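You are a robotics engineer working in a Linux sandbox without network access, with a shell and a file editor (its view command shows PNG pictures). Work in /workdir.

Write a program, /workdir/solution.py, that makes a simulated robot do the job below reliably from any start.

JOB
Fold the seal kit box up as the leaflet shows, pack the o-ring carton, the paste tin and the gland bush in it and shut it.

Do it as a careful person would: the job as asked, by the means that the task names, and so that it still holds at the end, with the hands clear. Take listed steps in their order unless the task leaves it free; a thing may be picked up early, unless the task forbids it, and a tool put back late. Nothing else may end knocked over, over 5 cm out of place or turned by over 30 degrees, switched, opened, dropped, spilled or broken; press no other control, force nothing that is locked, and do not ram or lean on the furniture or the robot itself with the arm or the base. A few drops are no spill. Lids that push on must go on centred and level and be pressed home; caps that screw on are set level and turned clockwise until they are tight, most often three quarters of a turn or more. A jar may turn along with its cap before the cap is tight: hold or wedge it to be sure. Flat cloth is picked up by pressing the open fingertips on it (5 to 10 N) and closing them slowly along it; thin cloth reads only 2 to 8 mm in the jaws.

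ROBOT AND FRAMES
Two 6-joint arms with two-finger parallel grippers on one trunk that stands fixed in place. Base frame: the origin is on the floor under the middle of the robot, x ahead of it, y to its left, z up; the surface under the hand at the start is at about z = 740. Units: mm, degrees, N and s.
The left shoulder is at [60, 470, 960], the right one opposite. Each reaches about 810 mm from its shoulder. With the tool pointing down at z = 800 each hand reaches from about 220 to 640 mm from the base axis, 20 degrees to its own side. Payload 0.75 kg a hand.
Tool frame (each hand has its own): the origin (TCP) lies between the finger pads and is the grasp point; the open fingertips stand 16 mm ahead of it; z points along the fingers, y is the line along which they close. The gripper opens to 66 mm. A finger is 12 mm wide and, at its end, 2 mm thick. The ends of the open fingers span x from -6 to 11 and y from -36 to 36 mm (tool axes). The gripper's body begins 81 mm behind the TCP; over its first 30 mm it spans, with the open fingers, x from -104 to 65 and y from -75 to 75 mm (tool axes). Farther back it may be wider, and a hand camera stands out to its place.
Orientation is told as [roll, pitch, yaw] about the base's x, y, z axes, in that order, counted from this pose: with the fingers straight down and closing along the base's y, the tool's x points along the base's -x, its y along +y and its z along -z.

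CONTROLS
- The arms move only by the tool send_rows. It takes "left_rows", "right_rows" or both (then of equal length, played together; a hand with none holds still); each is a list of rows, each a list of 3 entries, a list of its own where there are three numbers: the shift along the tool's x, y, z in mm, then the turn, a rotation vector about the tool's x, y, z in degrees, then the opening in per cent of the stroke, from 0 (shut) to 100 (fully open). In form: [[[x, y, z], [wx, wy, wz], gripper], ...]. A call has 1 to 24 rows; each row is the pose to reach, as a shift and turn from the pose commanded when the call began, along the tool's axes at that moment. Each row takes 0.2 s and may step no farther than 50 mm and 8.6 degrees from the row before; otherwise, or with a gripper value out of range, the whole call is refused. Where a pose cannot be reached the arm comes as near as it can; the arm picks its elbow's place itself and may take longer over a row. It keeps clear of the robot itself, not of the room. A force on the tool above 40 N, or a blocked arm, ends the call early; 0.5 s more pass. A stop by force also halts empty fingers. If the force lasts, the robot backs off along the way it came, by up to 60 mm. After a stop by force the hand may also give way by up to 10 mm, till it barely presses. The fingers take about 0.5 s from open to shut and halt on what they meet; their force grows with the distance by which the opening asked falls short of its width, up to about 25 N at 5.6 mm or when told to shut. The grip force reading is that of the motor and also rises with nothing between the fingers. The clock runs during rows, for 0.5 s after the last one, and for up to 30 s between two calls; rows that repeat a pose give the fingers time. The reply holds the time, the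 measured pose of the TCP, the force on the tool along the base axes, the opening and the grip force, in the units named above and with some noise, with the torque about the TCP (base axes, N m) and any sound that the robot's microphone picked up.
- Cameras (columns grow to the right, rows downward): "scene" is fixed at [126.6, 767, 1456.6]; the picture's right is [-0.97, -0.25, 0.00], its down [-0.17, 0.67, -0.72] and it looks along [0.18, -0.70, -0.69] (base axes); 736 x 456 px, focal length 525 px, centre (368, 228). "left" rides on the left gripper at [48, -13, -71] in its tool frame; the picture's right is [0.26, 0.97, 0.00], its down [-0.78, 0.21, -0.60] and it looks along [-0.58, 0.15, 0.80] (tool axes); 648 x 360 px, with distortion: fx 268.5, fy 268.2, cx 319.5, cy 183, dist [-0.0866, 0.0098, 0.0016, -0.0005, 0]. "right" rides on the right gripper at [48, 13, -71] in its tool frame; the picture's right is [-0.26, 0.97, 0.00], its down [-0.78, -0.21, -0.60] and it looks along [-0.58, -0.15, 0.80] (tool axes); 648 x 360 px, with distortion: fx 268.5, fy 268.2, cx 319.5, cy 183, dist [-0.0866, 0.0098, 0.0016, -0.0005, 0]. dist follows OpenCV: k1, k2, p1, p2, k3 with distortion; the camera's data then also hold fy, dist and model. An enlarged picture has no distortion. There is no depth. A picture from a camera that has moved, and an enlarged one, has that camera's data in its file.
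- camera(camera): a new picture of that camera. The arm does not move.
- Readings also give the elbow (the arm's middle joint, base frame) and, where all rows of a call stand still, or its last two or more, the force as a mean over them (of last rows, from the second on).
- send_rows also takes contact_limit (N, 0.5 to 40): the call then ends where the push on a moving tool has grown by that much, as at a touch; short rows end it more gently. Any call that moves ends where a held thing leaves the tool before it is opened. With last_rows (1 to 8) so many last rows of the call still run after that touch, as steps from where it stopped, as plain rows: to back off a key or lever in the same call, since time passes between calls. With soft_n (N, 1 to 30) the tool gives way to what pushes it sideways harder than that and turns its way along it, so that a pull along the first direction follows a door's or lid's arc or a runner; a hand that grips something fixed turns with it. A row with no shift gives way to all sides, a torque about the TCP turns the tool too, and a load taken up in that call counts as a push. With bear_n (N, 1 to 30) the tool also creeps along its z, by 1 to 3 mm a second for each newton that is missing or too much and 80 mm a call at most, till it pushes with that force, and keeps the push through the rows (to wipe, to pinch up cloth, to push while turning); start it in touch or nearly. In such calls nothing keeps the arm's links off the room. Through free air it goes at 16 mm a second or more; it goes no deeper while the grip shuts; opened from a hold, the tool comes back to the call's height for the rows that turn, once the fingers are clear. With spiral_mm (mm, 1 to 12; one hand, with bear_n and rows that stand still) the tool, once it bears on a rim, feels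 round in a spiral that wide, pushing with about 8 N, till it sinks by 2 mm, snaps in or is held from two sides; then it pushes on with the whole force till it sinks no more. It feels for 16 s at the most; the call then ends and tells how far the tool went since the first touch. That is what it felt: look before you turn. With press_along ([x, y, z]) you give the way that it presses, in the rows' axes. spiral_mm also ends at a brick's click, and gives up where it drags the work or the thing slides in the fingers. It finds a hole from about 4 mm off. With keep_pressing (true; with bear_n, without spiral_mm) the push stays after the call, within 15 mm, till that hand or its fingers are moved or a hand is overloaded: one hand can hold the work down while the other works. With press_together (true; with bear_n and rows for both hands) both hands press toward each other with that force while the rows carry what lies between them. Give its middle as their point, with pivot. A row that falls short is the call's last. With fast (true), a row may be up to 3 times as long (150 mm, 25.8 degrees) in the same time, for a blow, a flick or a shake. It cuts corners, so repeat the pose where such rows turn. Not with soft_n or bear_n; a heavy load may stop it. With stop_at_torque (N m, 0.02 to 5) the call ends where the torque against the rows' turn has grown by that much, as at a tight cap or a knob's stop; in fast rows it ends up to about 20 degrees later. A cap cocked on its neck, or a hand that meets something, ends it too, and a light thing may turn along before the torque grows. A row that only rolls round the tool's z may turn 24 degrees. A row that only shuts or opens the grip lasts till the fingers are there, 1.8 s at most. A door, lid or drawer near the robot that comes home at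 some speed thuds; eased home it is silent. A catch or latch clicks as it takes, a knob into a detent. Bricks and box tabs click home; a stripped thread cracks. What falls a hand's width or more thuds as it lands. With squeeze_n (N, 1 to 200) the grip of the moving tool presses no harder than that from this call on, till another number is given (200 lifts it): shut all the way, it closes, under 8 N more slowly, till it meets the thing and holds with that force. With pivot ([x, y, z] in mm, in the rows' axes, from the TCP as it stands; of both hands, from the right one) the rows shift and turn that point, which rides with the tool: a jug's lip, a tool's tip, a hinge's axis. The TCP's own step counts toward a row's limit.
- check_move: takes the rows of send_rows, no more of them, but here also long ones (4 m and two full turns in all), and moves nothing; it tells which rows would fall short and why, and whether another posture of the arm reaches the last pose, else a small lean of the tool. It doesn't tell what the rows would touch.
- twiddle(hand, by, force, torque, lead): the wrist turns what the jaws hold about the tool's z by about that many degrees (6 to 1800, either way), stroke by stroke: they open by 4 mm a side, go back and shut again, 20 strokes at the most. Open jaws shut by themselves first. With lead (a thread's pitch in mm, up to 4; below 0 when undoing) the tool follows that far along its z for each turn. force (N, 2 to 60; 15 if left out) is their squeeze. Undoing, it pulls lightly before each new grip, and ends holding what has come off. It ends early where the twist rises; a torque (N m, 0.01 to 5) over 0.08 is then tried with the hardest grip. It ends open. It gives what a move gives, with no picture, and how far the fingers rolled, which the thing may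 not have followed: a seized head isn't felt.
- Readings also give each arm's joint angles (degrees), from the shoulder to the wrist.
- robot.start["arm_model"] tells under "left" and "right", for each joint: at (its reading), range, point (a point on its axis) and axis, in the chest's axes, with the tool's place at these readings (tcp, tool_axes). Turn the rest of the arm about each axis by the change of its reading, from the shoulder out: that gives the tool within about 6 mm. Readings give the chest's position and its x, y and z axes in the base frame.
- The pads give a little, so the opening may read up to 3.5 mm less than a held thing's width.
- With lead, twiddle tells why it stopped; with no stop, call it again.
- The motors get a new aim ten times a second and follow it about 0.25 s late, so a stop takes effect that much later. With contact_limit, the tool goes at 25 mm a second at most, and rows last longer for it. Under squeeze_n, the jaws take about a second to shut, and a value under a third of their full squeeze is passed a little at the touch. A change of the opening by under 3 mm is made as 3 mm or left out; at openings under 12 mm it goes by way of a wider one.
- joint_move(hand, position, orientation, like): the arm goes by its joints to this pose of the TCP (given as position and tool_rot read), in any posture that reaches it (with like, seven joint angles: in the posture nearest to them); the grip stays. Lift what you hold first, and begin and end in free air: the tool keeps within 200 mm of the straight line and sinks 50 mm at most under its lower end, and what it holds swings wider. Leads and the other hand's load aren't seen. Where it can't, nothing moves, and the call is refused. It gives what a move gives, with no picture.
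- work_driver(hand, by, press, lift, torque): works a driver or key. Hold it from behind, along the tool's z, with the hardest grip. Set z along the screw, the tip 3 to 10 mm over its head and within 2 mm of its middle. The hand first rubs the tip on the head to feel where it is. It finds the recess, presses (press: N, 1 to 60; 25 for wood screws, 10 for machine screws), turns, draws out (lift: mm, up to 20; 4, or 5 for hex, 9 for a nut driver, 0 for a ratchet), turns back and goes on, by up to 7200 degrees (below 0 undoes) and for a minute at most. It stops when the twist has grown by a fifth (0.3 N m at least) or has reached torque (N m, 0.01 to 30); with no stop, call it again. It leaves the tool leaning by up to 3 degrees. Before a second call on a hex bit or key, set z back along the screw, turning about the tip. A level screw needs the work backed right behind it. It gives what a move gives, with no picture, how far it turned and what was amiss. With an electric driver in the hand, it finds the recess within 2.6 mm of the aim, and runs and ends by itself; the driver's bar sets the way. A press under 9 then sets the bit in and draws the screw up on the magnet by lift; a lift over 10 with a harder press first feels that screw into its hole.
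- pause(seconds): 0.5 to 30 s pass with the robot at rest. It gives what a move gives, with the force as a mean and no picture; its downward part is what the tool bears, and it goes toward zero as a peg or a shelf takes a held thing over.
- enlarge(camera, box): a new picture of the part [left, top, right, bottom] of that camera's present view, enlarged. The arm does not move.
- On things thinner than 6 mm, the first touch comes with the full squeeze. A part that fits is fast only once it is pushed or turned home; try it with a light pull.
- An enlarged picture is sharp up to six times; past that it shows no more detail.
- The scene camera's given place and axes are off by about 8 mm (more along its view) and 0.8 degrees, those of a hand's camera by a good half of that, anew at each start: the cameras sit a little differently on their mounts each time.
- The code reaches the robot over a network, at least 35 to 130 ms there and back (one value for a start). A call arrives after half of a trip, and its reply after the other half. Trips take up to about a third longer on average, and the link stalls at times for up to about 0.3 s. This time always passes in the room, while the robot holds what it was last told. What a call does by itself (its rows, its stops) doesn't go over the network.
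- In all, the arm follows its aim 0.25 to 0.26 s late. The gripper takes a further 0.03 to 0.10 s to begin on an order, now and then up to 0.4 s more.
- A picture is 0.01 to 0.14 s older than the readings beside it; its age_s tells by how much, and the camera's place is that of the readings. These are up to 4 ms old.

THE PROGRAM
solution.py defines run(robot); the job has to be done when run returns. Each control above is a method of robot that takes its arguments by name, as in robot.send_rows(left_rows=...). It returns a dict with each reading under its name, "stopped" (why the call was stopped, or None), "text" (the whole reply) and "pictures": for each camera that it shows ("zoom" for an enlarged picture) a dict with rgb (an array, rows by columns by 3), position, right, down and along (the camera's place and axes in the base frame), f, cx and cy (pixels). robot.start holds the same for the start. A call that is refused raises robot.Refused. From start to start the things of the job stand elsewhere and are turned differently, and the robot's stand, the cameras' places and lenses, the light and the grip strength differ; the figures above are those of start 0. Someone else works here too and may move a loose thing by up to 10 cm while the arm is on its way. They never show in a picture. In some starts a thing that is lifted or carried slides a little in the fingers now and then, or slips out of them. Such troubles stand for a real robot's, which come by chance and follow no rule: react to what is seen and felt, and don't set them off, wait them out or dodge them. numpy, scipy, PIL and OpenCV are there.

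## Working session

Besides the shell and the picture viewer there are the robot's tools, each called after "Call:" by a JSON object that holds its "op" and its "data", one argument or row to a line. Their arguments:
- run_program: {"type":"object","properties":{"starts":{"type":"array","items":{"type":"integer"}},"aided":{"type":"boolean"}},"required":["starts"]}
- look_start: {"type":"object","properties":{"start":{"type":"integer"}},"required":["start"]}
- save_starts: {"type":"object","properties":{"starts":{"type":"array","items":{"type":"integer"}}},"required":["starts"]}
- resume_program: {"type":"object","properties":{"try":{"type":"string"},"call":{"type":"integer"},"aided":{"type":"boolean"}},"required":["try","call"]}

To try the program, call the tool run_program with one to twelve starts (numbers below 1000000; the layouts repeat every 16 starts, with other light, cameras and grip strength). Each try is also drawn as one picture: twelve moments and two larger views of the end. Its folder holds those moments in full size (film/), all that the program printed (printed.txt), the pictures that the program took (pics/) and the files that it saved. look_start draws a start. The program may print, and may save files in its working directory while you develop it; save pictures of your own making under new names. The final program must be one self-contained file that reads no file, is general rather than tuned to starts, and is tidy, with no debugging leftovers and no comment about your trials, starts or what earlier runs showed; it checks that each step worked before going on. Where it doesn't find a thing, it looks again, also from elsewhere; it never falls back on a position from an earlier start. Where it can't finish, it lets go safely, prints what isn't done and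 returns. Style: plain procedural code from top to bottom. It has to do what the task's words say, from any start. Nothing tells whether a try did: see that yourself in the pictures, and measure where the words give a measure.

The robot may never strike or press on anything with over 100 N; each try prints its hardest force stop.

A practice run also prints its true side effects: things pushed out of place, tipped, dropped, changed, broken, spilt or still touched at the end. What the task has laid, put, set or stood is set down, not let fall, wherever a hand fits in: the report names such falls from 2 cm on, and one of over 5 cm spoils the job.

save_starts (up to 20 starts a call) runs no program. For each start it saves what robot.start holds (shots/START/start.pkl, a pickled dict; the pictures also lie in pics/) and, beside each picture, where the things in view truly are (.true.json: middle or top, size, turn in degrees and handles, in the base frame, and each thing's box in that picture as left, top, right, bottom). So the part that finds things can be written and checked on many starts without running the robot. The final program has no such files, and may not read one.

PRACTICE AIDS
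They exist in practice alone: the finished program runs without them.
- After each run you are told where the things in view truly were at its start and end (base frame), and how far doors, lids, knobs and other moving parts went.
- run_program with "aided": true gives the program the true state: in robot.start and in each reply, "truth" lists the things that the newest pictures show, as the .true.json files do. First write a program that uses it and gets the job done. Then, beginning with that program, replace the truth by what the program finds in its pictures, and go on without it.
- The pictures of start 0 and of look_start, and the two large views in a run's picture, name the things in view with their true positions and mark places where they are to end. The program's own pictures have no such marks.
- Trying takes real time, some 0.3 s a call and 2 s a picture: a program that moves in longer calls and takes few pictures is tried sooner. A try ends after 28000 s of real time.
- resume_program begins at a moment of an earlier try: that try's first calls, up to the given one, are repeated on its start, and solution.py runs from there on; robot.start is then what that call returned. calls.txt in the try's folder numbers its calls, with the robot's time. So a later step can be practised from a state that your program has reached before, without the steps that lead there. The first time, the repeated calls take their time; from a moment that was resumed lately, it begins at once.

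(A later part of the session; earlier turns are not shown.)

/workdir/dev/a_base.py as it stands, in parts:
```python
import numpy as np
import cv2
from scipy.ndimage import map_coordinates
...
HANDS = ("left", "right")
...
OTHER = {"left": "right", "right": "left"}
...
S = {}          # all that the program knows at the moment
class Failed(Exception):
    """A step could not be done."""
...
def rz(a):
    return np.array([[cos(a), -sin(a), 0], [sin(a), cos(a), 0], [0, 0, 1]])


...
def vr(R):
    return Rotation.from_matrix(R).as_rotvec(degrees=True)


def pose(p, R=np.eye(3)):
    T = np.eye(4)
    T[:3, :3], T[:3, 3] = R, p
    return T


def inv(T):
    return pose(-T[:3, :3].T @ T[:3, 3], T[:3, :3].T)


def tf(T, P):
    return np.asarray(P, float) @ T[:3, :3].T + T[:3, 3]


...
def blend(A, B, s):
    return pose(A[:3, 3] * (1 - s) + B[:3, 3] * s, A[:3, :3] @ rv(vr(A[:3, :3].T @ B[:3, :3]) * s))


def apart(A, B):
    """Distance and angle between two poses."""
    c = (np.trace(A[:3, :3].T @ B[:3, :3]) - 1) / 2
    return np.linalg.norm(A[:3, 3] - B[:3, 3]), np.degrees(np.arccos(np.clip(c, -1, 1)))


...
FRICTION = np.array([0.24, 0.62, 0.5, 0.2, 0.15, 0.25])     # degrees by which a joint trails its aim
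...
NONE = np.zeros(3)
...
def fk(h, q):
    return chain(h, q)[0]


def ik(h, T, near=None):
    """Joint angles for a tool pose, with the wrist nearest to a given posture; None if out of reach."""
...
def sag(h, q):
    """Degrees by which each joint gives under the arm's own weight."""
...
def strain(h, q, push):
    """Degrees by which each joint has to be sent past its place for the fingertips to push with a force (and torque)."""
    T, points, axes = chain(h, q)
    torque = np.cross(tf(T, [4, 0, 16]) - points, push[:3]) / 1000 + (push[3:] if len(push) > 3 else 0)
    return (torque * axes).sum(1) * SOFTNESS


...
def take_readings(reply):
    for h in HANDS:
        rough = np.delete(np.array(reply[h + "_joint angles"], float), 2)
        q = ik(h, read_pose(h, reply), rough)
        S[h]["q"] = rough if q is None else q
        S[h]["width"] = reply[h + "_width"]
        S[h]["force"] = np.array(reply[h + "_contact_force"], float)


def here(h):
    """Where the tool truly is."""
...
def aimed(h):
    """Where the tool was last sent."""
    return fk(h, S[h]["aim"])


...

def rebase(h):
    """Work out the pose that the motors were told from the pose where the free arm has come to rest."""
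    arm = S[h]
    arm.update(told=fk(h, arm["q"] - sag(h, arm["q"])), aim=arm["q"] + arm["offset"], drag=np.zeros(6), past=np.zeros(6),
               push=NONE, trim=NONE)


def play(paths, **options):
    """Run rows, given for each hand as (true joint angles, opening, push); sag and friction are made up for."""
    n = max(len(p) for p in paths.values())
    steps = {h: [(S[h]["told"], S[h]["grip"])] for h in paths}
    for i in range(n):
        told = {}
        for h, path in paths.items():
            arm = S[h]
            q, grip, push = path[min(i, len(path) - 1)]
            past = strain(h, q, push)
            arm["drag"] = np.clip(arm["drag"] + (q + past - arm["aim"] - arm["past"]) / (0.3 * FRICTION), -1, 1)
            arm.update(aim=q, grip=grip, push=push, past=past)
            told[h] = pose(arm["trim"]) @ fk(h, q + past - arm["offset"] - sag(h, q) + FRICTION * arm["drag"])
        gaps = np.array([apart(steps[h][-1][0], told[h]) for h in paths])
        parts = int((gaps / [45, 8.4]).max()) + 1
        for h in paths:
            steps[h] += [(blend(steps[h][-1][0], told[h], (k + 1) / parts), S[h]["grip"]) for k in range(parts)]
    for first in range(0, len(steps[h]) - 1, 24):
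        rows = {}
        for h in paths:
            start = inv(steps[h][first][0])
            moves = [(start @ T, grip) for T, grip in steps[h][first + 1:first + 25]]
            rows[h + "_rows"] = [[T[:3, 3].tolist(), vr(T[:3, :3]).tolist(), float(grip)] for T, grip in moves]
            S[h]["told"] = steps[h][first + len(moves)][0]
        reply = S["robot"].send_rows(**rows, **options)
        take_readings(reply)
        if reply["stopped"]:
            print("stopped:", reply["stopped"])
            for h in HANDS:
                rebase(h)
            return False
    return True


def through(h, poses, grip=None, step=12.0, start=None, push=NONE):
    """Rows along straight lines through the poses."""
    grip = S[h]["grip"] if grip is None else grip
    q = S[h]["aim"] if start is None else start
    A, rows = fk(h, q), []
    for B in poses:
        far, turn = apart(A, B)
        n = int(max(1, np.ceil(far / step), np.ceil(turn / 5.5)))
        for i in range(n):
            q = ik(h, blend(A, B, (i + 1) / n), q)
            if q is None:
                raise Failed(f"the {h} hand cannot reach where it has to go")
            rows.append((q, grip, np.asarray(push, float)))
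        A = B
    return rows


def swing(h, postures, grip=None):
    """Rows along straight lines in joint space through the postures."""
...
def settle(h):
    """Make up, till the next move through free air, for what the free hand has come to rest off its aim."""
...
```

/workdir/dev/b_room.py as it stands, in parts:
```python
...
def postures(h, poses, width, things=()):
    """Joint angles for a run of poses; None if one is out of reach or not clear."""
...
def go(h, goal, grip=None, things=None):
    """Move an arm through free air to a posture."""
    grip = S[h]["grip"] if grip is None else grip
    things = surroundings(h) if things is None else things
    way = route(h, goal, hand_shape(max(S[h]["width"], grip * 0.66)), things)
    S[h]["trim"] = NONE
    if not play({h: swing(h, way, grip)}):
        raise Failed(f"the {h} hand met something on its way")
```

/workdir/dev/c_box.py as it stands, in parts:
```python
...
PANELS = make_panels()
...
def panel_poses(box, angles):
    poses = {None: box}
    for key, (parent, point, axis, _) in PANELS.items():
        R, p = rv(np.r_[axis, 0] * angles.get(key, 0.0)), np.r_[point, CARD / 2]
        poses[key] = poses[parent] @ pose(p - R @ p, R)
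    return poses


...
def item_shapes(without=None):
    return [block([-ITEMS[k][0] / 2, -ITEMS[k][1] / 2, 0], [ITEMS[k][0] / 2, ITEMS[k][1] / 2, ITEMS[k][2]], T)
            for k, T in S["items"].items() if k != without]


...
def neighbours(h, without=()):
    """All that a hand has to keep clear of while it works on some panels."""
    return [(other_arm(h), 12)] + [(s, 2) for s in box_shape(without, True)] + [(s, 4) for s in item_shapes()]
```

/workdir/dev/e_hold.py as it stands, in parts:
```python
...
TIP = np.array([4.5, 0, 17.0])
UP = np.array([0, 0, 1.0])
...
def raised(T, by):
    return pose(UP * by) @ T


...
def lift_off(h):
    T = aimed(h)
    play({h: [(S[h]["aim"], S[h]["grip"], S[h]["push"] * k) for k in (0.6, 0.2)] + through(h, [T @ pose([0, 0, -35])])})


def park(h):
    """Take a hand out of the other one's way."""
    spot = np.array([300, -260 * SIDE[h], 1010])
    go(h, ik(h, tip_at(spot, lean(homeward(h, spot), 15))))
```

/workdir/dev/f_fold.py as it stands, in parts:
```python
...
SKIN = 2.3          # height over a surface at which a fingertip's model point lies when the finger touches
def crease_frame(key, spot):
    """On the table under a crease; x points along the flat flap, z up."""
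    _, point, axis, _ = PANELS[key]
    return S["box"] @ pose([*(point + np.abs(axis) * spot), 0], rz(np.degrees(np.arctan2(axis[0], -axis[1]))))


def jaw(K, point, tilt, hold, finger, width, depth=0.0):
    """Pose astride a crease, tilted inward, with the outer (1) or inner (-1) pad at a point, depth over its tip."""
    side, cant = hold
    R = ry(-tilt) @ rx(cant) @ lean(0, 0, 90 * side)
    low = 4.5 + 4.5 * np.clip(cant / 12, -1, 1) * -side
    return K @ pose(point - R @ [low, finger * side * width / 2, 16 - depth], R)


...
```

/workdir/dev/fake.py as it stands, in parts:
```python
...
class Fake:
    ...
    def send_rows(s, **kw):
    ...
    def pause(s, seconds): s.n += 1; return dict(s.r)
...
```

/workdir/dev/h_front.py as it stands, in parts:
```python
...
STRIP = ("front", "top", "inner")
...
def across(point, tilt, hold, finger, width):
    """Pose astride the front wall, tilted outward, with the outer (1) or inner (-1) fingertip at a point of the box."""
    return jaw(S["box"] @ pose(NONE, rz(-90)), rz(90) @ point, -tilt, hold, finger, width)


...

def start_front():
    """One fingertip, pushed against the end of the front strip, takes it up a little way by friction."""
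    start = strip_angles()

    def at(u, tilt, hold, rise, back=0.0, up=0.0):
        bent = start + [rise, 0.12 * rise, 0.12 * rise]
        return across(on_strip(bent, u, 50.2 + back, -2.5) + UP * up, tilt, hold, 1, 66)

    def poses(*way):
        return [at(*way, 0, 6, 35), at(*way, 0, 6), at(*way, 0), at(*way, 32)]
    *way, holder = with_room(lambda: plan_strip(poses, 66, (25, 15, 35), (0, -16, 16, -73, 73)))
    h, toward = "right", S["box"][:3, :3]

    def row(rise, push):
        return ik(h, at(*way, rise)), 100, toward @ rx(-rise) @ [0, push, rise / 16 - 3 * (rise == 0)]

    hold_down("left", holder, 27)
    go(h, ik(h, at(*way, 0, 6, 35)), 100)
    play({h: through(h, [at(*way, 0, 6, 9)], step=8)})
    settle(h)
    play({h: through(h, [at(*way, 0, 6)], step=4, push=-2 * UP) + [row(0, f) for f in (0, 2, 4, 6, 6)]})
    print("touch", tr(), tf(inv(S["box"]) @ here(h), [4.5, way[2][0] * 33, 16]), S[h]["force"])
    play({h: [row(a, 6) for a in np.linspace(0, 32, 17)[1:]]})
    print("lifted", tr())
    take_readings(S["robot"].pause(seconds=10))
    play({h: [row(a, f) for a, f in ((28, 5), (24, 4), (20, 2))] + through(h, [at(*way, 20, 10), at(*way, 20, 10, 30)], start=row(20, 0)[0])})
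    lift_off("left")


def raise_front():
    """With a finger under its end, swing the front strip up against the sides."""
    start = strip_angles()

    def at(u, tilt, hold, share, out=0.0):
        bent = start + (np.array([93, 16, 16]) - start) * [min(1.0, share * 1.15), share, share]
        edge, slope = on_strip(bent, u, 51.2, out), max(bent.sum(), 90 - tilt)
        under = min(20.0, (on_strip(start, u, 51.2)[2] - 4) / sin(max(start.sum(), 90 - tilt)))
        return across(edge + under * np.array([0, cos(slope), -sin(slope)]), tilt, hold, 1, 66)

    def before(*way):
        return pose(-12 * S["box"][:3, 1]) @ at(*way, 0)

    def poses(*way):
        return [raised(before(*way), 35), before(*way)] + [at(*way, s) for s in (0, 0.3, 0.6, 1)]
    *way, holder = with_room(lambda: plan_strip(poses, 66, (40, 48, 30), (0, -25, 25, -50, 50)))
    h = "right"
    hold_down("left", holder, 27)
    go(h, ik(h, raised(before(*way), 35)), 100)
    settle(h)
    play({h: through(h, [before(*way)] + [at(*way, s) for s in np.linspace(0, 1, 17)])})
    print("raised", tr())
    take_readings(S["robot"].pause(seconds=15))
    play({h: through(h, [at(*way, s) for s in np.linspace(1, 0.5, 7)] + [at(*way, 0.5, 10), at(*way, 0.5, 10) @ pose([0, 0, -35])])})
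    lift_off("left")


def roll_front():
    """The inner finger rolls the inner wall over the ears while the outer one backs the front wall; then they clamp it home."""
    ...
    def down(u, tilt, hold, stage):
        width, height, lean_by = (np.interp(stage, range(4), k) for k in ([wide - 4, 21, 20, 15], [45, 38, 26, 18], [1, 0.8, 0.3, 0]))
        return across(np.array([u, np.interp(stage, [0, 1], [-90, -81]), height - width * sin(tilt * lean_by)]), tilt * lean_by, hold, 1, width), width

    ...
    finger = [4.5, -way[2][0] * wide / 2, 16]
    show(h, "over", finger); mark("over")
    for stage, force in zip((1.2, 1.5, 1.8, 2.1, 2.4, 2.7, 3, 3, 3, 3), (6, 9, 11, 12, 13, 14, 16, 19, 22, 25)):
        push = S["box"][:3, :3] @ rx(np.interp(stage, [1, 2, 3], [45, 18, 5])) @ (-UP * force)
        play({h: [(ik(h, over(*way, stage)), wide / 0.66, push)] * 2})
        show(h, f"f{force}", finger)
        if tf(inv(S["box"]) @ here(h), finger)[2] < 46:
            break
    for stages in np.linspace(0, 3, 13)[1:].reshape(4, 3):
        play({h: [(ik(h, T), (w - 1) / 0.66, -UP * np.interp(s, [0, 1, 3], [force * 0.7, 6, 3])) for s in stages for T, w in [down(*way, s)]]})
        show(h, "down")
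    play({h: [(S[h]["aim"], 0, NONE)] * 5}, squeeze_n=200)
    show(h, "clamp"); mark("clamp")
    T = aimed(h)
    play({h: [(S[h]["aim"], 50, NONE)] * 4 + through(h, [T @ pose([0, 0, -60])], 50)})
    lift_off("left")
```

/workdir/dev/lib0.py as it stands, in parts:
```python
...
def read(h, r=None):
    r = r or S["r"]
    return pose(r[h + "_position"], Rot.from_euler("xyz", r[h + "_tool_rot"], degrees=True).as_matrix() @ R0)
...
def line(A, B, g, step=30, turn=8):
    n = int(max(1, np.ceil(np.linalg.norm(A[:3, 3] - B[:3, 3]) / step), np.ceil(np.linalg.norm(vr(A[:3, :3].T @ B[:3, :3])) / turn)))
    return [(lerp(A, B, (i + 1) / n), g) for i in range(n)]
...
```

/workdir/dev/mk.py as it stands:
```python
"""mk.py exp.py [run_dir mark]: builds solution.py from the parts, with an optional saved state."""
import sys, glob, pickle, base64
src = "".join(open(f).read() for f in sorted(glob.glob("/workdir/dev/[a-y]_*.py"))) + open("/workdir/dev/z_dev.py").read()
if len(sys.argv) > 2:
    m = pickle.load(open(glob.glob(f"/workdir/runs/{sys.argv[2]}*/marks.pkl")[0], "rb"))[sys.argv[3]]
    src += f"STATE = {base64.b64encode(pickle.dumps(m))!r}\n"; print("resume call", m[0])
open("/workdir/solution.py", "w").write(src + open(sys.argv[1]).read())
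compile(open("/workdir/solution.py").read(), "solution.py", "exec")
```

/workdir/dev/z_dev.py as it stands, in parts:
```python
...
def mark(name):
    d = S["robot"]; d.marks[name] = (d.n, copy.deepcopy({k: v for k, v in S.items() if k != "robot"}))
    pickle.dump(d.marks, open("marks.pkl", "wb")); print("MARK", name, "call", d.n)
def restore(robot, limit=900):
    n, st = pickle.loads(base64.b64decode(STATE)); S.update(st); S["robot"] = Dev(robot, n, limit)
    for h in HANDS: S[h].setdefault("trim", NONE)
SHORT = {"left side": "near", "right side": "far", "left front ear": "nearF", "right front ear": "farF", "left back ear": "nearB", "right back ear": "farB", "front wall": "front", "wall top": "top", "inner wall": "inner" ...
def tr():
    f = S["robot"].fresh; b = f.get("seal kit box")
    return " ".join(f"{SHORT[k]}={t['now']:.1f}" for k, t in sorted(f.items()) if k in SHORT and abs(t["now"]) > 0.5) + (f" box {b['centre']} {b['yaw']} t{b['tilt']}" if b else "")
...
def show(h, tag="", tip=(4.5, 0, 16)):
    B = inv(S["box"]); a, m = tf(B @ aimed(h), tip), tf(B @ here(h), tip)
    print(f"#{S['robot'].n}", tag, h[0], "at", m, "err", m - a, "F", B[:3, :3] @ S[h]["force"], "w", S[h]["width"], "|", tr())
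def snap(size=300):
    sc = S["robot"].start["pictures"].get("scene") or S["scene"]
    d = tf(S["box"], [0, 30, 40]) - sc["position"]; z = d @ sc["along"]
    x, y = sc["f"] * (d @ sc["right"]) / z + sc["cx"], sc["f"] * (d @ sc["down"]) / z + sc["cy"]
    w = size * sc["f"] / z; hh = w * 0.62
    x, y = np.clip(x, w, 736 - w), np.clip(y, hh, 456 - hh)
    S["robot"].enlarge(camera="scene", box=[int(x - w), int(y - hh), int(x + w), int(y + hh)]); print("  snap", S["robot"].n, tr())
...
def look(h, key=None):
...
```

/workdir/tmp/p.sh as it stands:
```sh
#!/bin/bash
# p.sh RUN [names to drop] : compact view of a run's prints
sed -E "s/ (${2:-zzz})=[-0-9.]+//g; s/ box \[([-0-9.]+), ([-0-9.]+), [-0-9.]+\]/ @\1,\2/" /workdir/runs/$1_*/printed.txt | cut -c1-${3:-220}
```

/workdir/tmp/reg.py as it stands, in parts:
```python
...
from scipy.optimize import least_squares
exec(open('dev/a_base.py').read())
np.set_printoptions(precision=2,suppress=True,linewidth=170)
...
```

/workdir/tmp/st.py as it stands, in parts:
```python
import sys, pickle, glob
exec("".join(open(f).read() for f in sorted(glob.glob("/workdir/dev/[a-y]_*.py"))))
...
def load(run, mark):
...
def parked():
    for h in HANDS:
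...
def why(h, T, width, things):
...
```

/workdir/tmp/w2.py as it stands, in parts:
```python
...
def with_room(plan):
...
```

```bash
cd /workdir; python3 - <<'E'
import re
s=open('dev/a_base.py').read()
a=s.index('def rebase(h):'); b=s.index('def through(')
s=s[:a]+'''def rebase(h):
    """Work out the pose that the motors were told from the pose where the free arm has come to rest."""
    arm = S[h]
    arm.update(told=fk(h, arm["q"] - sag(h, arm["q"])), aim=arm["q"] + arm["offset"], drag=np.zeros(6), past=np.zeros(6),
               push=NONE, trim=NONE, unsure=False)


def follow(targets, resume, **options):
    """Send the motors through poses and openings. A stop makes the robot forget what it was told."""
    steps = {h: [(S[h]["told"], None)] for h in targets}
    for i in range(max(map(len, targets.values()))):
        now = {h: t[min(i, len(t) - 1)] for h, t in targets.items()}
        parts = int((np.array([apart(steps[h][-1][0], now[h][0]) for h in now]) / [45, 8.4]).max()) + 1
        for h, (T, grip) in now.items():
            steps[h] += [(blend(steps[h][-1][0], T, (k + 1) / parts), grip) for k in range(parts)]
    for first in range(0, len(steps[h]) - 1, 24):
        rows = {}
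        for h in steps:
            start = inv(steps[h][first][0])
            moves = [(start @ T, grip) for T, grip in steps[h][first + 1:first + 25]]
            rows[h + "_rows"] = [[T[:3, 3].tolist(), vr(T[:3, :3]).tolist(), float(grip)] for T, grip in moves]
            S[h]["told"] = steps[h][first + len(moves)][0]
        reply = S["robot"].send_rows(**rows, **options)
        take_readings(reply)
        if reply["stopped"]:
            print("stopped:", reply["stopped"])
            row = re.search(r"row (\\d+)", reply["stopped"])
            rest = {h: steps[h][first + int(row[1]):] if row and h in steps else [(S[h]["told"], S[h]["grip"])] for h in HANDS}
            again = resume > 0 and row and "left the tool" in reply["stopped"]
            for h in HANDS:
                arm, touching = S[h], np.any(S[h]["push"])
                if not again:
                    rebase(h)
                arm.update(told=fk(h, arm["q"] - (0.3 if touching else 1) * sag(h, arm["q"])), unsure=True)
            return bool(again) and follow(rest, resume - 1, **options)
    return True


def play(paths, resume=3, **options):
    """Run rows, given for each hand as (true joint angles, opening, push); sag and friction are made up for."""
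    targets = {h: [] for h in paths}
    for h, path in paths.items():
        arm = S[h]
        for q, grip, push in path:
            past = strain(h, q, push)
            arm["drag"] = np.clip(arm["drag"] + (q + past - arm["aim"] - arm["past"]) / (0.3 * FRICTION), -1, 1)
            arm.update(aim=q, grip=grip, push=push, past=past)
            targets[h].append((pose(arm["trim"]) @ fk(h, q + past - arm["offset"] - sag(h, q) + FRICTION * arm["drag"]), grip))
    return follow(targets, resume, **options)


'''+s[b:]
s=s.replace('import numpy as np\n','import re\n\nimport numpy as np\n',1)
s=s.replace('''        S[h]["force"] = np.array(reply[h + "_contact_force"], float)
''','''        S[h]["force"] = np.array(reply[h + "_contact_force"], float)
    S["clicks"] = S.get("clicks", 0) + sum(line.count("click") for line in reply["text"].split("\\n") if line.startswith("heard"))
''')
open('dev/a_base.py','w').write(s)

s=open('dev/b_room.py').read()
s=s.replace('''        raise Failed(f"the {h} hand met something on its way")
''','''        raise Failed(f"the {h} hand met something on its way")
    if S[h]["unsure"]:
        arm = S[h]
        arm.update(told=fk(h, arm["q"] - sag(h, arm["q"]) + FRICTION * arm["drag"]), aim=arm["q"] + arm["offset"], unsure=False)
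        play({h: swing(h, [goal])})
''')
open('dev/b_room.py','w').write(s)

s=open('dev/h_front.py').read()
a=s.index('def start_front'); b=s.index('def raise_front')
s=s[:a]+s[b:]
a=s.index('    for stages in np.linspace(0, 3, 13)')
s=s[:a]+'''    for stages in np.linspace(0, 3, 13)[1:].reshape(4, 3):
        play({h: [(ik(h, T), (w - 1) / 0.66, -UP * np.interp(s, [0, 1, 2], [force * 0.5, 3, 0])) for s in stages for T, w in [down(*way, s)]]})
        show(h, "down")
    T = aimed(h)
    for rise in (3, 7, 11, 15, 19, 23):
        play({h: [(ik(h, raised(T, rise)), 0, UP * rise / 3)] * 3}, squeeze_n=200)
        show(h, f"up{rise}")
        if S[h]["width"] < 9.5:
            break
    for z, f in ((rise * 0.6, 2), (rise * 0.3, 8), (0, 14)):
        play({h: [(ik(h, raised(T, z)), 0, -UP * f)] * 3})
        show(h, f"seat{f}")
    mark("clamp")
    play({h: [(ik(h, T), 0, -UP * 6)] * 2 + [(ik(h, T), 40, NONE)] * 4 + through(h, [T @ pose([0, 0, -60])], 40)})
    show(h, "free")
    lift_off("left")


def press_ridge():
    """Press on top of the double wall till its tabs are home."""
    def plan():
        for tilt in (0, 12, -12, 22, -22):
            for h in HANDS[::-1]:
                for side in (1, -1):
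                    T = jaw(S["box"], [0, -77, 55 + SKIN], tilt, (side, 0), 1, 0)
                    qs = postures(h, [raised(T, 25), T], 0, neighbours(h, STRIP + ("far front", "near front")))
                    if qs:
                        return h, qs
    h, qs = with_room(plan)
    go(h, qs[0], 0)
    play({h: through(h, [raised(fk(h, qs[1]), 7)], step=6)})
    settle(h)
    for f in (0, 5, 10, 15, 20, 24, 28):
        play({h: [(qs[1], 0, -UP * f)] * 3})
        show(h, f"ridge{f}")
    take_readings(S["robot"].pause(seconds=15))
    show(h, "held")
    lift_off(h)
    return h
'''
s=s.replace('([wide - 4, 21, 20, 15], [45, 38, 26, 18], [1, 0.8, 0.3, 0])','([wide - 4, 27, 27, 24], [45, 38, 26, 15], [1, 0.8, 0.3, 0])')
open('dev/h_front.py','w').write(s)
s=open('dev/z_dev.py').read()
s=s.replace('for h in HANDS: S[h].setdefault("trim", NONE)','for h in HANDS: S[h].setdefault("trim", NONE); S[h].setdefault("unsure", False)')
open('dev/z_dev.py','w').write(s)
E
cat > dev/x31.py <<'E'
def run(robot):
    restore(robot, 900)
    park("left"); park("right")
    roll_front(); park("left"); look("right", "inner"); mark("rolled"); snap(150)
    look(press_ridge(), "inner"); mark("pressed"); snap(150)
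E
python3 dev/mk.py dev/x31.py 051 placed3 && timeout 200 python3 dev/fake.py 12 | tail -8 | cut -c1-150; grep -n "heard" runs/052*/calls.txt | head -3; python3 -c "
import pickle; print(pickle.load(open('shots/12/start.pkl','rb'))['text'][:300])"
```

```text
resume call 229
#264 ridge15 r at [  0.  -77.   57.3] err [ 0.  0. -0.] F [-1.1  0.1 -0.3] w 2.0 |  box [312.0, 55.0, 741.0] -3.0 t0
#265 ridge20 r at [  0.  -77.   57.3] err [ 0.  0. -0.] F [-1.1  0.1 -0.3] w 2.0 |  box [312.0, 55.0, 741.0] -3.0 t0
#266 ridge24 r at [  0.  -77.   57.3] err [ 0.  0. -0.] F [-1.1  0.1 -0.3] w 2.0 |  box [312.0, 55.0, 741.0] -3.0 t0
#267 ridge28 r at [  0.  -77.   57.3] err [ 0.  0. -0.] F [-1.1  0.1 -0.3] w 2.0 |  box [312.0, 55.0, 741.0] -3.0 t0
#268 held r at [  0.  -77.   57.3] err [ 0.  0. -0.] F [-1.1  0.1 -0.3] w 2.0 |  box [312.0, 55.0, 741.0] -3.0 t0
MARK pressed call 270
  snap 271  box [312.0, 55.0, 741.0] -3.0 t0
calls 42
t: 0.0
left_position: [282.6, 60.3, 1049.0]
left_tool_rot: [1.2, 0.6, -0.2]
left_contact_force: [0.3, 0.5, 0.3]
left_torque: [0.01, 0.01, 0.0]
left_width: 66.0
left_gripper_force: 0.1
left_joint angles: [61.5, 23.3, 0.0, 59.7, 0.0, 98.4, 61.2]
left_elbow: [143.0, 318.0, 1212.1]
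right_position: [361.
```

Call:
{"op": "resume_program", "data": {
  "try": "051_start12",
  "call": 229,
  "aided": true
}}

```text
start 12: the program ran to its end; ended at 683 s after 52 calls; force stops 0; side effects: none; picture: runs/053_start12/film.png
truly, at the start (base frame, mm): seal kit box middle [312.0, 55.0, 741.0], turned -3.0 degrees; o-ring carton middle [492.0, -113.0, 750.0], turned -86.0 degrees; seal kit box inside top [312.0, 57.0, 743.0], turned -3.0 degrees; paste tin middle [343.0, -240.0, 749.0], turned -52.0 degrees; gland bush middle [261.0, -166.0, 750.0], turned -93.0 degrees; jack ram middle [432.0, -407.0, 820.0], turned -90.0 degrees; seal kit box inner wall middle [302.0, -109.0, 741.0], turned to -0.0 degrees (shut 90.0, open 0.0); seal kit box wall top middle [304.0, -81.0, 741.0], turned to -0.0 degrees (shut 90.0, open 0.0); wiper ring middle [344.0, -409.0, 769.0], turned -90.0 degrees; seal kit box right front ear middle [417.0, -58.0, 741.0], turned to -0.0 degrees (shut 90.0, open 0.0); seal kit box front wall middle [306.0, -52.0, 741.0], turned to -0.0 degrees (shut 90.0, open 0.0); seal kit box left side middle [200.0, 62.0, 741.0], turned to -0.0 degrees (shut 90.0, open 0.0); seal kit box back wall middle [318.0, 162.0, 741.0], turned to -0.0 degrees (shut 90.0, open 0.0); oil tank middle [512.0, -417.0, 808.0], turned -90.0 degrees; seal kit box left front ear middle [194.0, -46.0, 741.0], turned to -0.0 degrees (shut 90.0, open 0.0); seal kit box left back ear middle [206.0, 168.0, 741.0], turned to 0.0 degrees (shut 90.0, open 0.0)
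truly, at the end (base frame, mm): seal kit box middle [344.0, 62.0, 742.0], turned 19.0 degrees; o-ring carton middle [492.0, -113.0, 750.0], turned -86.0 degrees; seal kit box inside top [343.0, 64.0, 743.0], turned 19.0 degrees; paste tin middle [343.0, -240.0, 749.0], turned -52.0 degrees; gland bush middle [261.0, -166.0, 750.0], turned -93.0 degrees; seal kit box wall top middle [370.0, -12.0, 792.0], turned to 90.9 degrees (shut 90.0, open 0.0); seal kit box front wall middle [371.0, -15.0, 767.0], turned to 89.4 degrees (shut 90.0, open 0.0); seal kit box inner wall middle [369.0, -8.0, 767.0], turned to 88.3 degrees (shut 90.0, open 0.0); seal kit box left front ear middle [316.0, -31.0, 767.0], turned to 89.6 degrees (shut 90.0, open 0.0); seal kit box right front ear middle [424.0, 7.0, 767.0], turned to 89.6 degrees (shut 90.0, open 0.0); seal kit box left side middle [262.0, 34.0, 767.0], turned to 90.0 degrees (shut 90.0, open 0.0); seal kit box right side middle [425.0, 91.0, 767.0], turned to 90.0 degrees (shut 90.0, open 0.0); seal kit box left back ear middle [263.0, 118.0, 767.0], turned to 88.1 degrees (shut 90.0, open 0.0); seal kit box right back ear middle [372.0, 156.0, 767.0], turned to 88.2 degrees (shut 90.0, open 0.0); seal kit box back wall middle [308.0, 164.0, 742.0], turned to -0.1 degrees (shut 90.0, open 0.0); seal kit box lid middle [274.0, 260.0, 741.0], turned to 0.1 degrees (shut 90.0, open 0.0)
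truly, parts that move: seal kit box inner wall turns from 90 (shut) to 0 (open) degrees: -0 at the start, -0 to 109.8 on the way, 88.3 at the end; seal kit box wall top turns from 90 (shut) to 0 (open) degrees: -0 at the start, -0 to 97.3 on the way, 90.9 at the end; seal kit box right front ear turns from 90 (shut) to 0 (open) degrees: -0 at the start, -0 to 92 on the way, 89.6 at the end; seal kit box front wall turns from 90 (shut) to 0 (open) degrees: -0 at the start, -0 to 90.6 on the way, 89.4 at the end; seal kit box left side turns from 90 (shut) to 0 (open) degrees: -0 at the start, -0 to 90 on the way, 90 at the end; seal kit box back wall turns from 90 (shut) to 0 (open) degrees: -0 at the start, -0.1 to 1.7 on the way, -0.1 at the end; seal kit box left front ear turns from 90 (shut) to 0 (open) degrees: -0 at the start, -0 to 92 on the way, 89.6 at the end; seal kit box left back ear turns from 90 (shut) to 0 (open) degrees: 0 at the start, 0 to 88.2 on the way, 88.1 at the end
 inner=99.0 nearB=88.2 nearF=89.6 near=90.0 farB=88.2 farF=89.6 far=90.0 top=80.1 box [344.0, 63.0, 741.0] 19.0 t0
look 265 box [343.9  62.8] 19.3 {'near': 90.0, 'near front ear': 89.6, 'far front ear': 89.6, 'near back ear': 88.2, 'front': 89.5, 'top': 80.1, 'inner': 99.0, 'far': 90.0, 'far back ear': 88.2}
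MARK rolled call 265
  snap 266 front=89.5 inner=99.0 nearB=88.2 nearF=89.6 near=90.0 farB=88.2 farF=89.6 far=90.0 top=80.1 box [344.0, 63.0, 742.0] 19.0 t0
#270 ridge0 r at [  0.1 -77.5  58.2] err [ 0.1 -0.5  0.9] F [1.2 0.9 3.1] w 0.0 | front=89.5 inner=99.0 nearB=88.2 nearF=89.6 near=90.0 farB=88.2 farF=89.6 far=90.0 top=80.1 box [344.0, 63.0, 742.0] 19.0 t0
#271 ridge5 r at [  0.2 -77.7  56.8] err [ 0.2 -0.7 -0.5] F [-5.8 -4.1  7.4] w 0.0 | front=89.5 inner=99.0 nearB=88.2 nearF=89.6 near=90.0 farB=88.2 farF=89.6 far=90.0 top=80.1 box [344.0, 63.0, 742.0] 19.0 t0
#272 ridge10 r at [  0.2 -78.   56.2] err [ 0.2 -1.  -1.1] F [-4.4 -2.8 11.8] w 0.0 | front=89.4 inner=92.0 nearB=88.2 nearF=89.6 near=90.0 farB=88.2 farF=89.6 far=90.0 top=87.2 box [344.0, 63.0, 742.0] 19.0 t0
#273 ridge15 r at [  0.2 -78.   55.9] err [ 0.2 -1.  -1.4] F [-3.1 -0.4 16.8] w 0.0 | front=89.4 inner=89.4 nearB=88.2 nearF=89.6 near=90.0 farB=88.2 farF=89.6 far=90.0 top=89.8 box [344.0, 63.0, 742.0] 19.0 t0
#274 ridge20 r at [  0.2 -78.1  55.9] err [ 0.2 -1.1 -1.4] F [-3.7 -1.6 22.4] w 0.0 | front=89.4 inner=88.9 nearB=88.2 nearF=89.6 near=90.0 farB=88.2 farF=89.6 far=90.0 top=90.3 box [344.0, 63.0, 742.0] 19.0 t0
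#275 ridge24 r at [  0.2 -78.1  55.9] err [ 0.2 -1.1 -1.4] F [-6.6 -4.1 25.7] w 0.0 | front=89.4 inner=88.7 nearB=88.2 nearF=89.6 near=90.0 farB=88.2 farF=89.6 far=90.0 top=90.5 box [344.0, 63.0, 742.0] 19.0 t0
#276 ridge28 r at [  0.3 -78.2  55.9] err [ 0.3 -1.2 -1.4] F [-2.4 -1.  31. ] w 0.0 | front=89.4 inner=88.5 nearB=88.2 nearF=89.6 near=90.0 farB=88.2 farF=89.6 far=90.0 top=90.7 box [344.0, 63.0, 742.0] 19.0 t0
#277 held r at [  0.2 -78.2  55.8] err [ 0.2 -1.2 -1.5] F [-2.   0.7 32.7] w 0.0 | front=89.5 inner=88.3 nearB=88.1 nearF=89.6 near=90.0 farB=88.2 farF=89.6 far=90.0 top=90.9 box [344.0, 62.0, 742.0] 19.0 t0
look 280 box [343.9  62.1] 19.4 {'near': 90.0, 'near front ear': 89.6, 'far front ear': 89.6, 'near back ear': 88.1, 'front': 89.4, 'top': 90.9, 'inner': 88.3, 'far': 90.0, 'far back ear': 88.2}
MARK pressed call 280
  snap 281 front=89.4 inner=88.3 nearB=88.1 nearF=89.6 near=90.0 farB=88.2 farF=89.6 far=90.0 top=90.9 box [344.0, 62.0, 742.0] 19.0 t0
```

```bash
cd /workdir; tmp/p.sh 053 'nearB|farB|nearF|farF|near|far' | tail -40
```

```text
#238 over r at [  3.  -83.   72.6] err [ 3.  -5.1  0.2] F [-7.8 -6.2  2.7] w 33.8 | front=87.4 inner=20.4 top=1.5 @345.0,61.0 20.0 t0
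MARK over call 238
#239 f6 r at [  1.5 -77.3  70. ] err [ 1.5 -2.8 -1.4] F [-5.7 -7.   4.8] w 33.7 | front=90.5 inner=26.0 top=6.2 @345.0,61.0 20.0 t0
#240 f9 r at [  1.9 -72.9  67.1] err [ 1.9 -2.9 -1.9] F [ -8.2 -10.    9. ] w 33.7 | front=90.6 inner=39.2 top=14.8 @345.0,61.0 20.0 t0
#241 f11 r at [  1.7 -68.5  62.7] err [ 1.7 -2.2 -2.9] F [-4.5 -6.8 10.4] w 34.1 | front=90.6 inner=41.3 top=36.7 @345.0,61.0 20.0 t0
#242 f12 r at [  2.  -66.2  57.9] err [ 2.  -2.6 -3.4] F [-1.2 -4.4  9.9] w 34.2 | front=90.6 inner=38.8 top=58.7 @345.0,62.0 20.0 t0
#243 f13 r at [ -3.5 -58.9  49.1] err [-3.5  3.  -7.6] F [ 0.1 -0.3  7.4] w 34.5 | front=89.3 inner=37.9 top=79.0 @345.0,62.0 20.0 t0
#244 f14 r at [ -5.5 -60.7  40.8] err [ -5.5   0.9 -11.1] F [1.6 1.8 6.7] w 34.6 | front=88.0 inner=39.3 top=95.3 @345.0,62.0 20.0 t0
#245 down r at [ -3.  -70.8  32.8] err [-3.  -0.6 -2.1] F [-7.  -3.7  5. ] w 26.4 | front=88.2 inner=42.0 top=96.3 @345.0,62.0 20.0 t0
stopped: stopped in row 2 (right hand): the held thing left the tool; the commanded pose is now the measured one
#247 down r at [  2.8 -69.6  34.5] err [ 2.8 -1.7  5.5] F [-5.2 -4.   2.7] w 25.0 | front=89.0 inner=45.0 top=94.3 @345.0,63.0 20.0 t0
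#248 down r at [  4.6 -68.7  33.7] err [ 4.6 -0.8 11.7] F [-13.4 -10.5   5.8] w 24.7 | front=90.5 inner=45.4 top=96.3 @345.0,63.0 20.0 t0
stopped: stopped in row 3 (right hand): the held thing left the tool; the commanded pose is now the measured one
#250 down r at [  7.7 -70.3  24.8] err [ 7.7 -1.3  9.8] F [-3.4 -4.2  6.5] w 21.8 | front=89.3 inner=60.2 top=97.3 @345.0,63.0 20.0 t0
#251 up3 r at [  7.6 -71.2  24.5] err [ 7.6 -2.2  6.5] F [ 4.5  2.4 -1.7] w 19.1 | front=88.8 inner=66.1 top=94.4 @345.0,63.0 20.0 t0
#252 up7 r at [  7.5 -71.2  24.7] err [ 7.5 -2.2  2.7] F [ 6.4  2.2 -5.4] w 18.9 | front=88.8 inner=67.3 top=93.5 @345.0,63.0 20.0 t0
#253 up11 r at [  7.4 -71.6  26. ] err [ 7.4 -2.6 -0. ] F [ 7.6  3.1 -7.7] w 17.6 | front=88.7 inner=75.1 top=88.1 @345.0,63.0 20.0 t1
#254 up15 r at [  6.9 -72.3  28.3] err [ 6.9 -3.3 -1.7] F [16.4 10.7 -9.3] w 16.0 | back=1.3 front=88.7 inner=84.1 top=82.2 @345.0,63.0 20.0 t1
#255 up19 r at [  5.3 -76.1  30.5] err [ 5.3 -7.1 -3.5] F [14.8  8.9 -9.8] w 8.5 | back=1.7 front=90.0 inner=109.8 top=70.2 @344.0,62.0 20.0 t2
#256 seat2 r at [  4.5 -76.5  25.9] err [ 4.5 -7.5 -0.5] F [8.7 5.4 7.4] w 8.5 | front=89.9 inner=107.7 top=72.5 @344.0,62.0 19.0 t0
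#257 seat8 r at [  4.6 -76.5  25.7] err [ 4.6 -7.5  5. ] F [-2.6 -4.  17.6] w 8.5 | front=89.9 inner=105.7 top=74.6 @344.0,62.0 19.0 t0
  SOUND 258 heard: click, click
#258 seat14 r at [  4.9 -76.5  23.4] err [ 4.9 -7.5  8.4] F [-8.  -8.  24.8] w 8.7 | front=90.3 inner=100.1 top=80.3 @344.0,62.0 19.0 t0
MARK clamp call 258
#259 free r at [ -0.  -71.9  70.9] err [-0.  -2.9 -4.1] F [-0.4  0.  -3.5] w 26.7 | front=89.5 inner=99.0 top=80.1 @344.0,63.0 19.0 t0
look 265 box [343.9  62.8] 19.3 {'near': 90.0, 'near front ear': 89.6, 'far front ear': 89.6, 'near back ear': 88.2, 'front': 89.5, 'top': 80.1, 'inner': 99.0, 'far': 90.0, 'far back ear': 88.2}
MARK rolled call 265
  snap 266 front=89.5 inner=99.0 top=80.1 @344.0,63.0 19.0 t0
#270 ridge0 r at [  0.1 -77.5  58.2] err [ 0.1 -0.5  0.9] F [1.2 0.9 3.1] w 0.0 | front=89.5 inner=99.0 top=80.1 @344.0,63.0 19.0 t0
#271 ridge5 r at [  0.2 -77.7  56.8] err [ 0.2 -0.7 -0.5] F [-5.8 -4.1  7.4] w 0.0 | front=89.5 inner=99.0 top=80.1 @344.0,63.0 19.0 t0
#272 ridge10 r at [  0.2 -78.   56.2] err [ 0.2 -1.  -1.1] F [-4.4 -2.8 11.8] w 0.0 | front=89.4 inner=92.0 top=87.2 @344.0,63.0 19.0 t0
#273 ridge15 r at [  0.2 -78.   55.9] err [ 0.2 -1.  -1.4] F [-3.1 -0.4 16.8] w 0.0 | front=89.4 inner=89.4 top=89.8 @344.0,63.0 19.0 t0
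#274 ridge20 r at [  0.2 -78.1  55.9] err [ 0.2 -1.1 -1.4] F [-3.7 -1.6 22.4] w 0.0 | front=89.4 inner=88.9 top=90.3 @344.0,63.0 19.0 t0
#275 ridge24 r at [  0.2 -78.1  55.9] err [ 0.2 -1.1 -1.4] F [-6.6 -4.1 25.7] w 0.0 | front=89.4 inner=88.7 top=90.5 @344.0,63.0 19.0 t0
#276 ridge28 r at [  0.3 -78.2  55.9] err [ 0.3 -1.2 -1.4] F [-2.4 -1.  31. ] w 0.0 | front=89.4 inner=88.5 top=90.7 @344.0,63.0 19.0 t0
#277 held r at [  0.2 -78.2  55.8] err [ 0.2 -1.2 -1.5] F [-2.   0.7 32.7] w 0.0 | front=89.5 inner=88.3 top=90.9 @344.0,62.0 19.0 t0
look 280 box [343.9  62.1] 19.4 {'near': 90.0, 'near front ear': 89.6, 'far front ear': 89.6, 'near back ear': 88.1, 'front': 89.4, 'top': 90.9, 'inner': 88.3, 'far': 90.0, 'far back ear': 88.2}
MARK pressed call 280
  snap 281 front=89.4 inner=88.3 top=90.9 @344.0,62.0 19.0 t0
```

```bash
cd /workdir; ls runs/053*/pics
```

```text
278_left.json
278_left.png
316_right.json
316_right.png
317_zoom.json
317_zoom.png
332_right.json
332_right.png
333_zoom.json
333_zoom.png
```

View /workdir/runs/053_start12/pics/333_zoom.png

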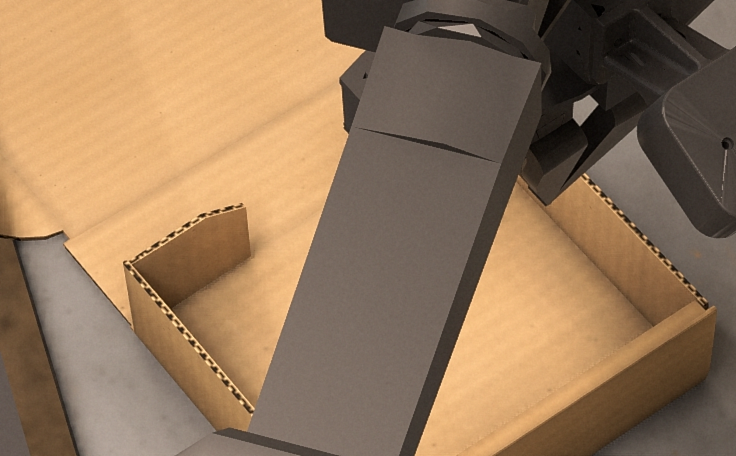

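View /workdir/runs/053_start12/film.png

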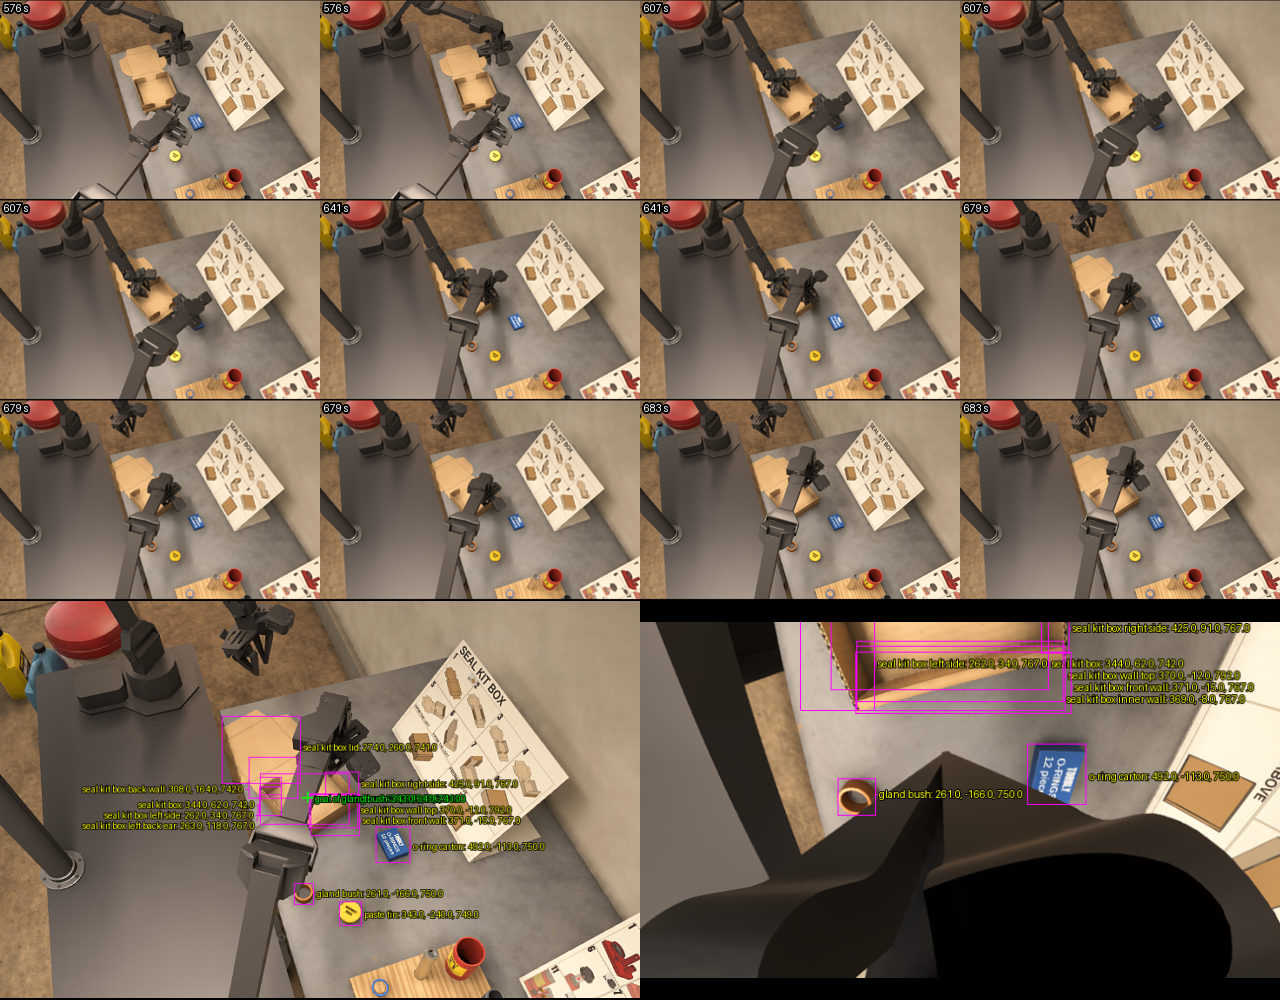

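```bash
cd /workdir; cat tmp/w2.py; cat > dev/i_lid.py <<'E'


# ---------------------------------------------------------------- the back wall and the lid

def rocked(box, angle):
    """Pose of the floor after it has been turned up about the back wall's crease."""
    return box @ inv(panel_poses(np.eye(4), {"back": angle})["back"])


def floor_tilt():
    return np.degrees(np.arctan2(-S["box"][2, 1], S["box"][2, 2]))


def plan_rock(turns):
    """A hold on the double front wall with which the tray can be turned about the back wall's crease."""
    for cant in (0, 14, -14, 26, -26):
        for h in HANDS:
            for u in (0, -35, 35):
                for side in (1, -1):
                    T = across(np.array([u, -78, 26]), 0, (side, cant), 1, 0)
                    grasp = inv(S["box"]) @ T
                    things = [(s, 4) for s in item_shapes()]
                    ends = [rocked(S["box"], a) @ grasp @ pose([0, 0, -50]) for a in (0, turns[-1])]
                    way = np.concatenate([np.linspace(a, b, 6) for a, b in zip((0, *turns), turns)])
                    if postures(h, [rocked(S["box"], a) @ grasp for a in way], 10, things) and postures(h, ends, 34, things):
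                        return h, grasp
    return None


def rock(turns, seconds=0):
    """Take the tray by its double wall and turn it about the back wall's crease, which is kept down on the table."""
    h, grasp = with_room(lambda: plan_rock(turns))
    start = S["box"]
    crease = tf(start, [0, 81.6, 0])

    def rows(a, b, force):
        poses = [rocked(start, c) @ grasp for c in np.linspace(a, b, int(abs(b - a) / 4) + 2)]
        return [(ik(h, T), 0, np.r_[-UP * force, np.cross(crease - tf(T, TIP), -UP * force) / 1000]) for T in poses]

    park(OTHER[h])
    go(h, ik(h, start @ grasp @ pose([0, 0, -50])), 34 / 0.66)
    play({h: through(h, [start @ grasp @ pose([0, 0, -35])], step=8)})
    settle(h)
    play({h: through(h, [start @ grasp], step=7) + [(ik(h, start @ grasp), 0, NONE)] * 4}, squeeze_n=200)
    print("rock: width", S[h]["width"], tr())
    play({h: rows(0, turns[0], 3)})
    print("turned", S[h]["width"], tr())
    if seconds:
        take_readings(S["robot"].pause(seconds=seconds))
        print("held", S[h]["width"], tr()); snap()
        play({h: rows(turns[0], turns[1], 1)})
        print("eased", S[h]["width"], tr())
    S["box"] = rocked(start, turns[-1])
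    S["angles"]["back"] = turns[-1] if seconds else S["angles"]["back"]
    T = aimed(h)
    play({h: [(S[h]["aim"], 34 / 0.66, NONE)] * 4 + through(h, [T @ pose([0, 0, -50])], 34 / 0.66)})
    return h
E
python3 - <<'E'
s=open('/workdir/dev/f_fold.py').read()
s=s.replace('''    _, point, axis, _ = PANELS[key]
    return S["box"] @ pose(''','''    parent, point, axis, _ = PANELS[key]
    base = panel_poses(S["box"], S["angles"])["lid"] if parent == "lid" else S["box"]
    return base @ pose(''')
open('/workdir/dev/f_fold.py','w').write(s)
E
cat > tmp/w3.py <<'E'
exec(open("/workdir/tmp/st.py").read())
import time
load("053", "pressed"); parked(); S["items"] = {}
t0=time.time()
for yaw in (-15, 0, 15, 30):
    print("yaw", yaw, " x:", list(range(280, 461, 30)))
    for y in (180, 140, 100, 60, 20, -20):
        line = ""
        for x in range(280, 461, 30):
            S["box"] = pose([x, y, 740], rz(yaw)); r = plan_rock((96, 55))
            line += f"{r[0][0]}{r[1][0,3]:+4.0f} " if r else "  .   "
        print(f"{y:4d}", line)
print(time.time()-t0)
E
timeout 500 python3 tmp/w3.py
```

```text
exec(open("/workdir/tmp/st.py").read())
import time
load("046", "placed2"); parked(); S["items"] = {}
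class Got(Exception): pass
def with_room(plan):
    raise Got(plan())
for yaw in (-15, 0, 15, 30):
    for y in (-40, 0, 40, 80, 120):
        row = []
        for x in (290, 330, 370, 410, 450):
            S["box"] = pose([x, y, 740], rz(yaw))
            try: roll_front()
            except Got as g: f = g.args[0]; row.append(str(f[2]) if f else "-")
        print(yaw, y, [f"{r:9}" for r in row])
yaw -15  x: [280, 310, 340, 370, 400, 430, 460]
 180 l  +5 l  +4 l  +4 l  +4 l  +4 l  +4 l  +4 
 140 l  +5 l  +4 l  +4 l  +4 l  +5 l  +4 l  +4 
 100 l  +5 l  +4 l  +4 l  +4 l  +5 l  +4 l  +4 
  60 l  +5 l  +4 l  +4 l  +4 l  +4 l -31 l -31 
  20 l  +5 l  +4 l  +4 l -30 l -30 l -30 l -30 
 -20 l -30 l -31 l  +5 l -30   .     .     .   
yaw 0  x: [280, 310, 340, 370, 400, 430, 460]
 180 l  +4 l  +4 l  +4 l  +4 l  +4 l  +4 l  +4 
 140 l  +4 l  +4 l  +4 l  +4 l  +4 l  +4 l  +4 
 100 l  +4 l  +4 l  +4 l  +4 l  +4 l  +4 l -30 
  60 l  +4 l  +4 l  +4 l  +4 l -30 l -30 l -30 
  20 l  +4 l  +4 l -30 l  +5 l -30   .     .   
 -20   .     .     .     .     .     .     .   
yaw 15  x: [280, 310, 340, 370, 400, 430, 460]
 180 l +40 l  +4 l  +4 l  +5 l  +5 l  +4 l  +4 
 140 l +40 l  +4 l  +4 l  +4 l  +4 l  +4 l  +4 
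 100 l +40 l  +4 l  +4 l  +5 l  +5 l  +4 l  +5 
  60 l +40 l  +4 l  +4 l  +5 l -30   .     .   
  20 l +40 l  +4   .     .     .     .     .   
 -20   .     .     .     .     .     .     .   
yaw 30  x: [280, 310, 340, 370, 400, 430, 460]
 180 l +42 l  +7 l +39 l +40 l  +4 l  +4 l  +4 
 140 l +42 l  +7 l +39 l +40 l  +4 l  +4 l  +4 
 100 l +42 l  +7 l +39 l +40 l  +4   .     .   
  60 l +42 l  +7 l +39   .     .     .     .   
  20 l +42   .     .     .     .     .     .   
 -20   .     .     .     .     .     .     .   
17.058061838150024
```

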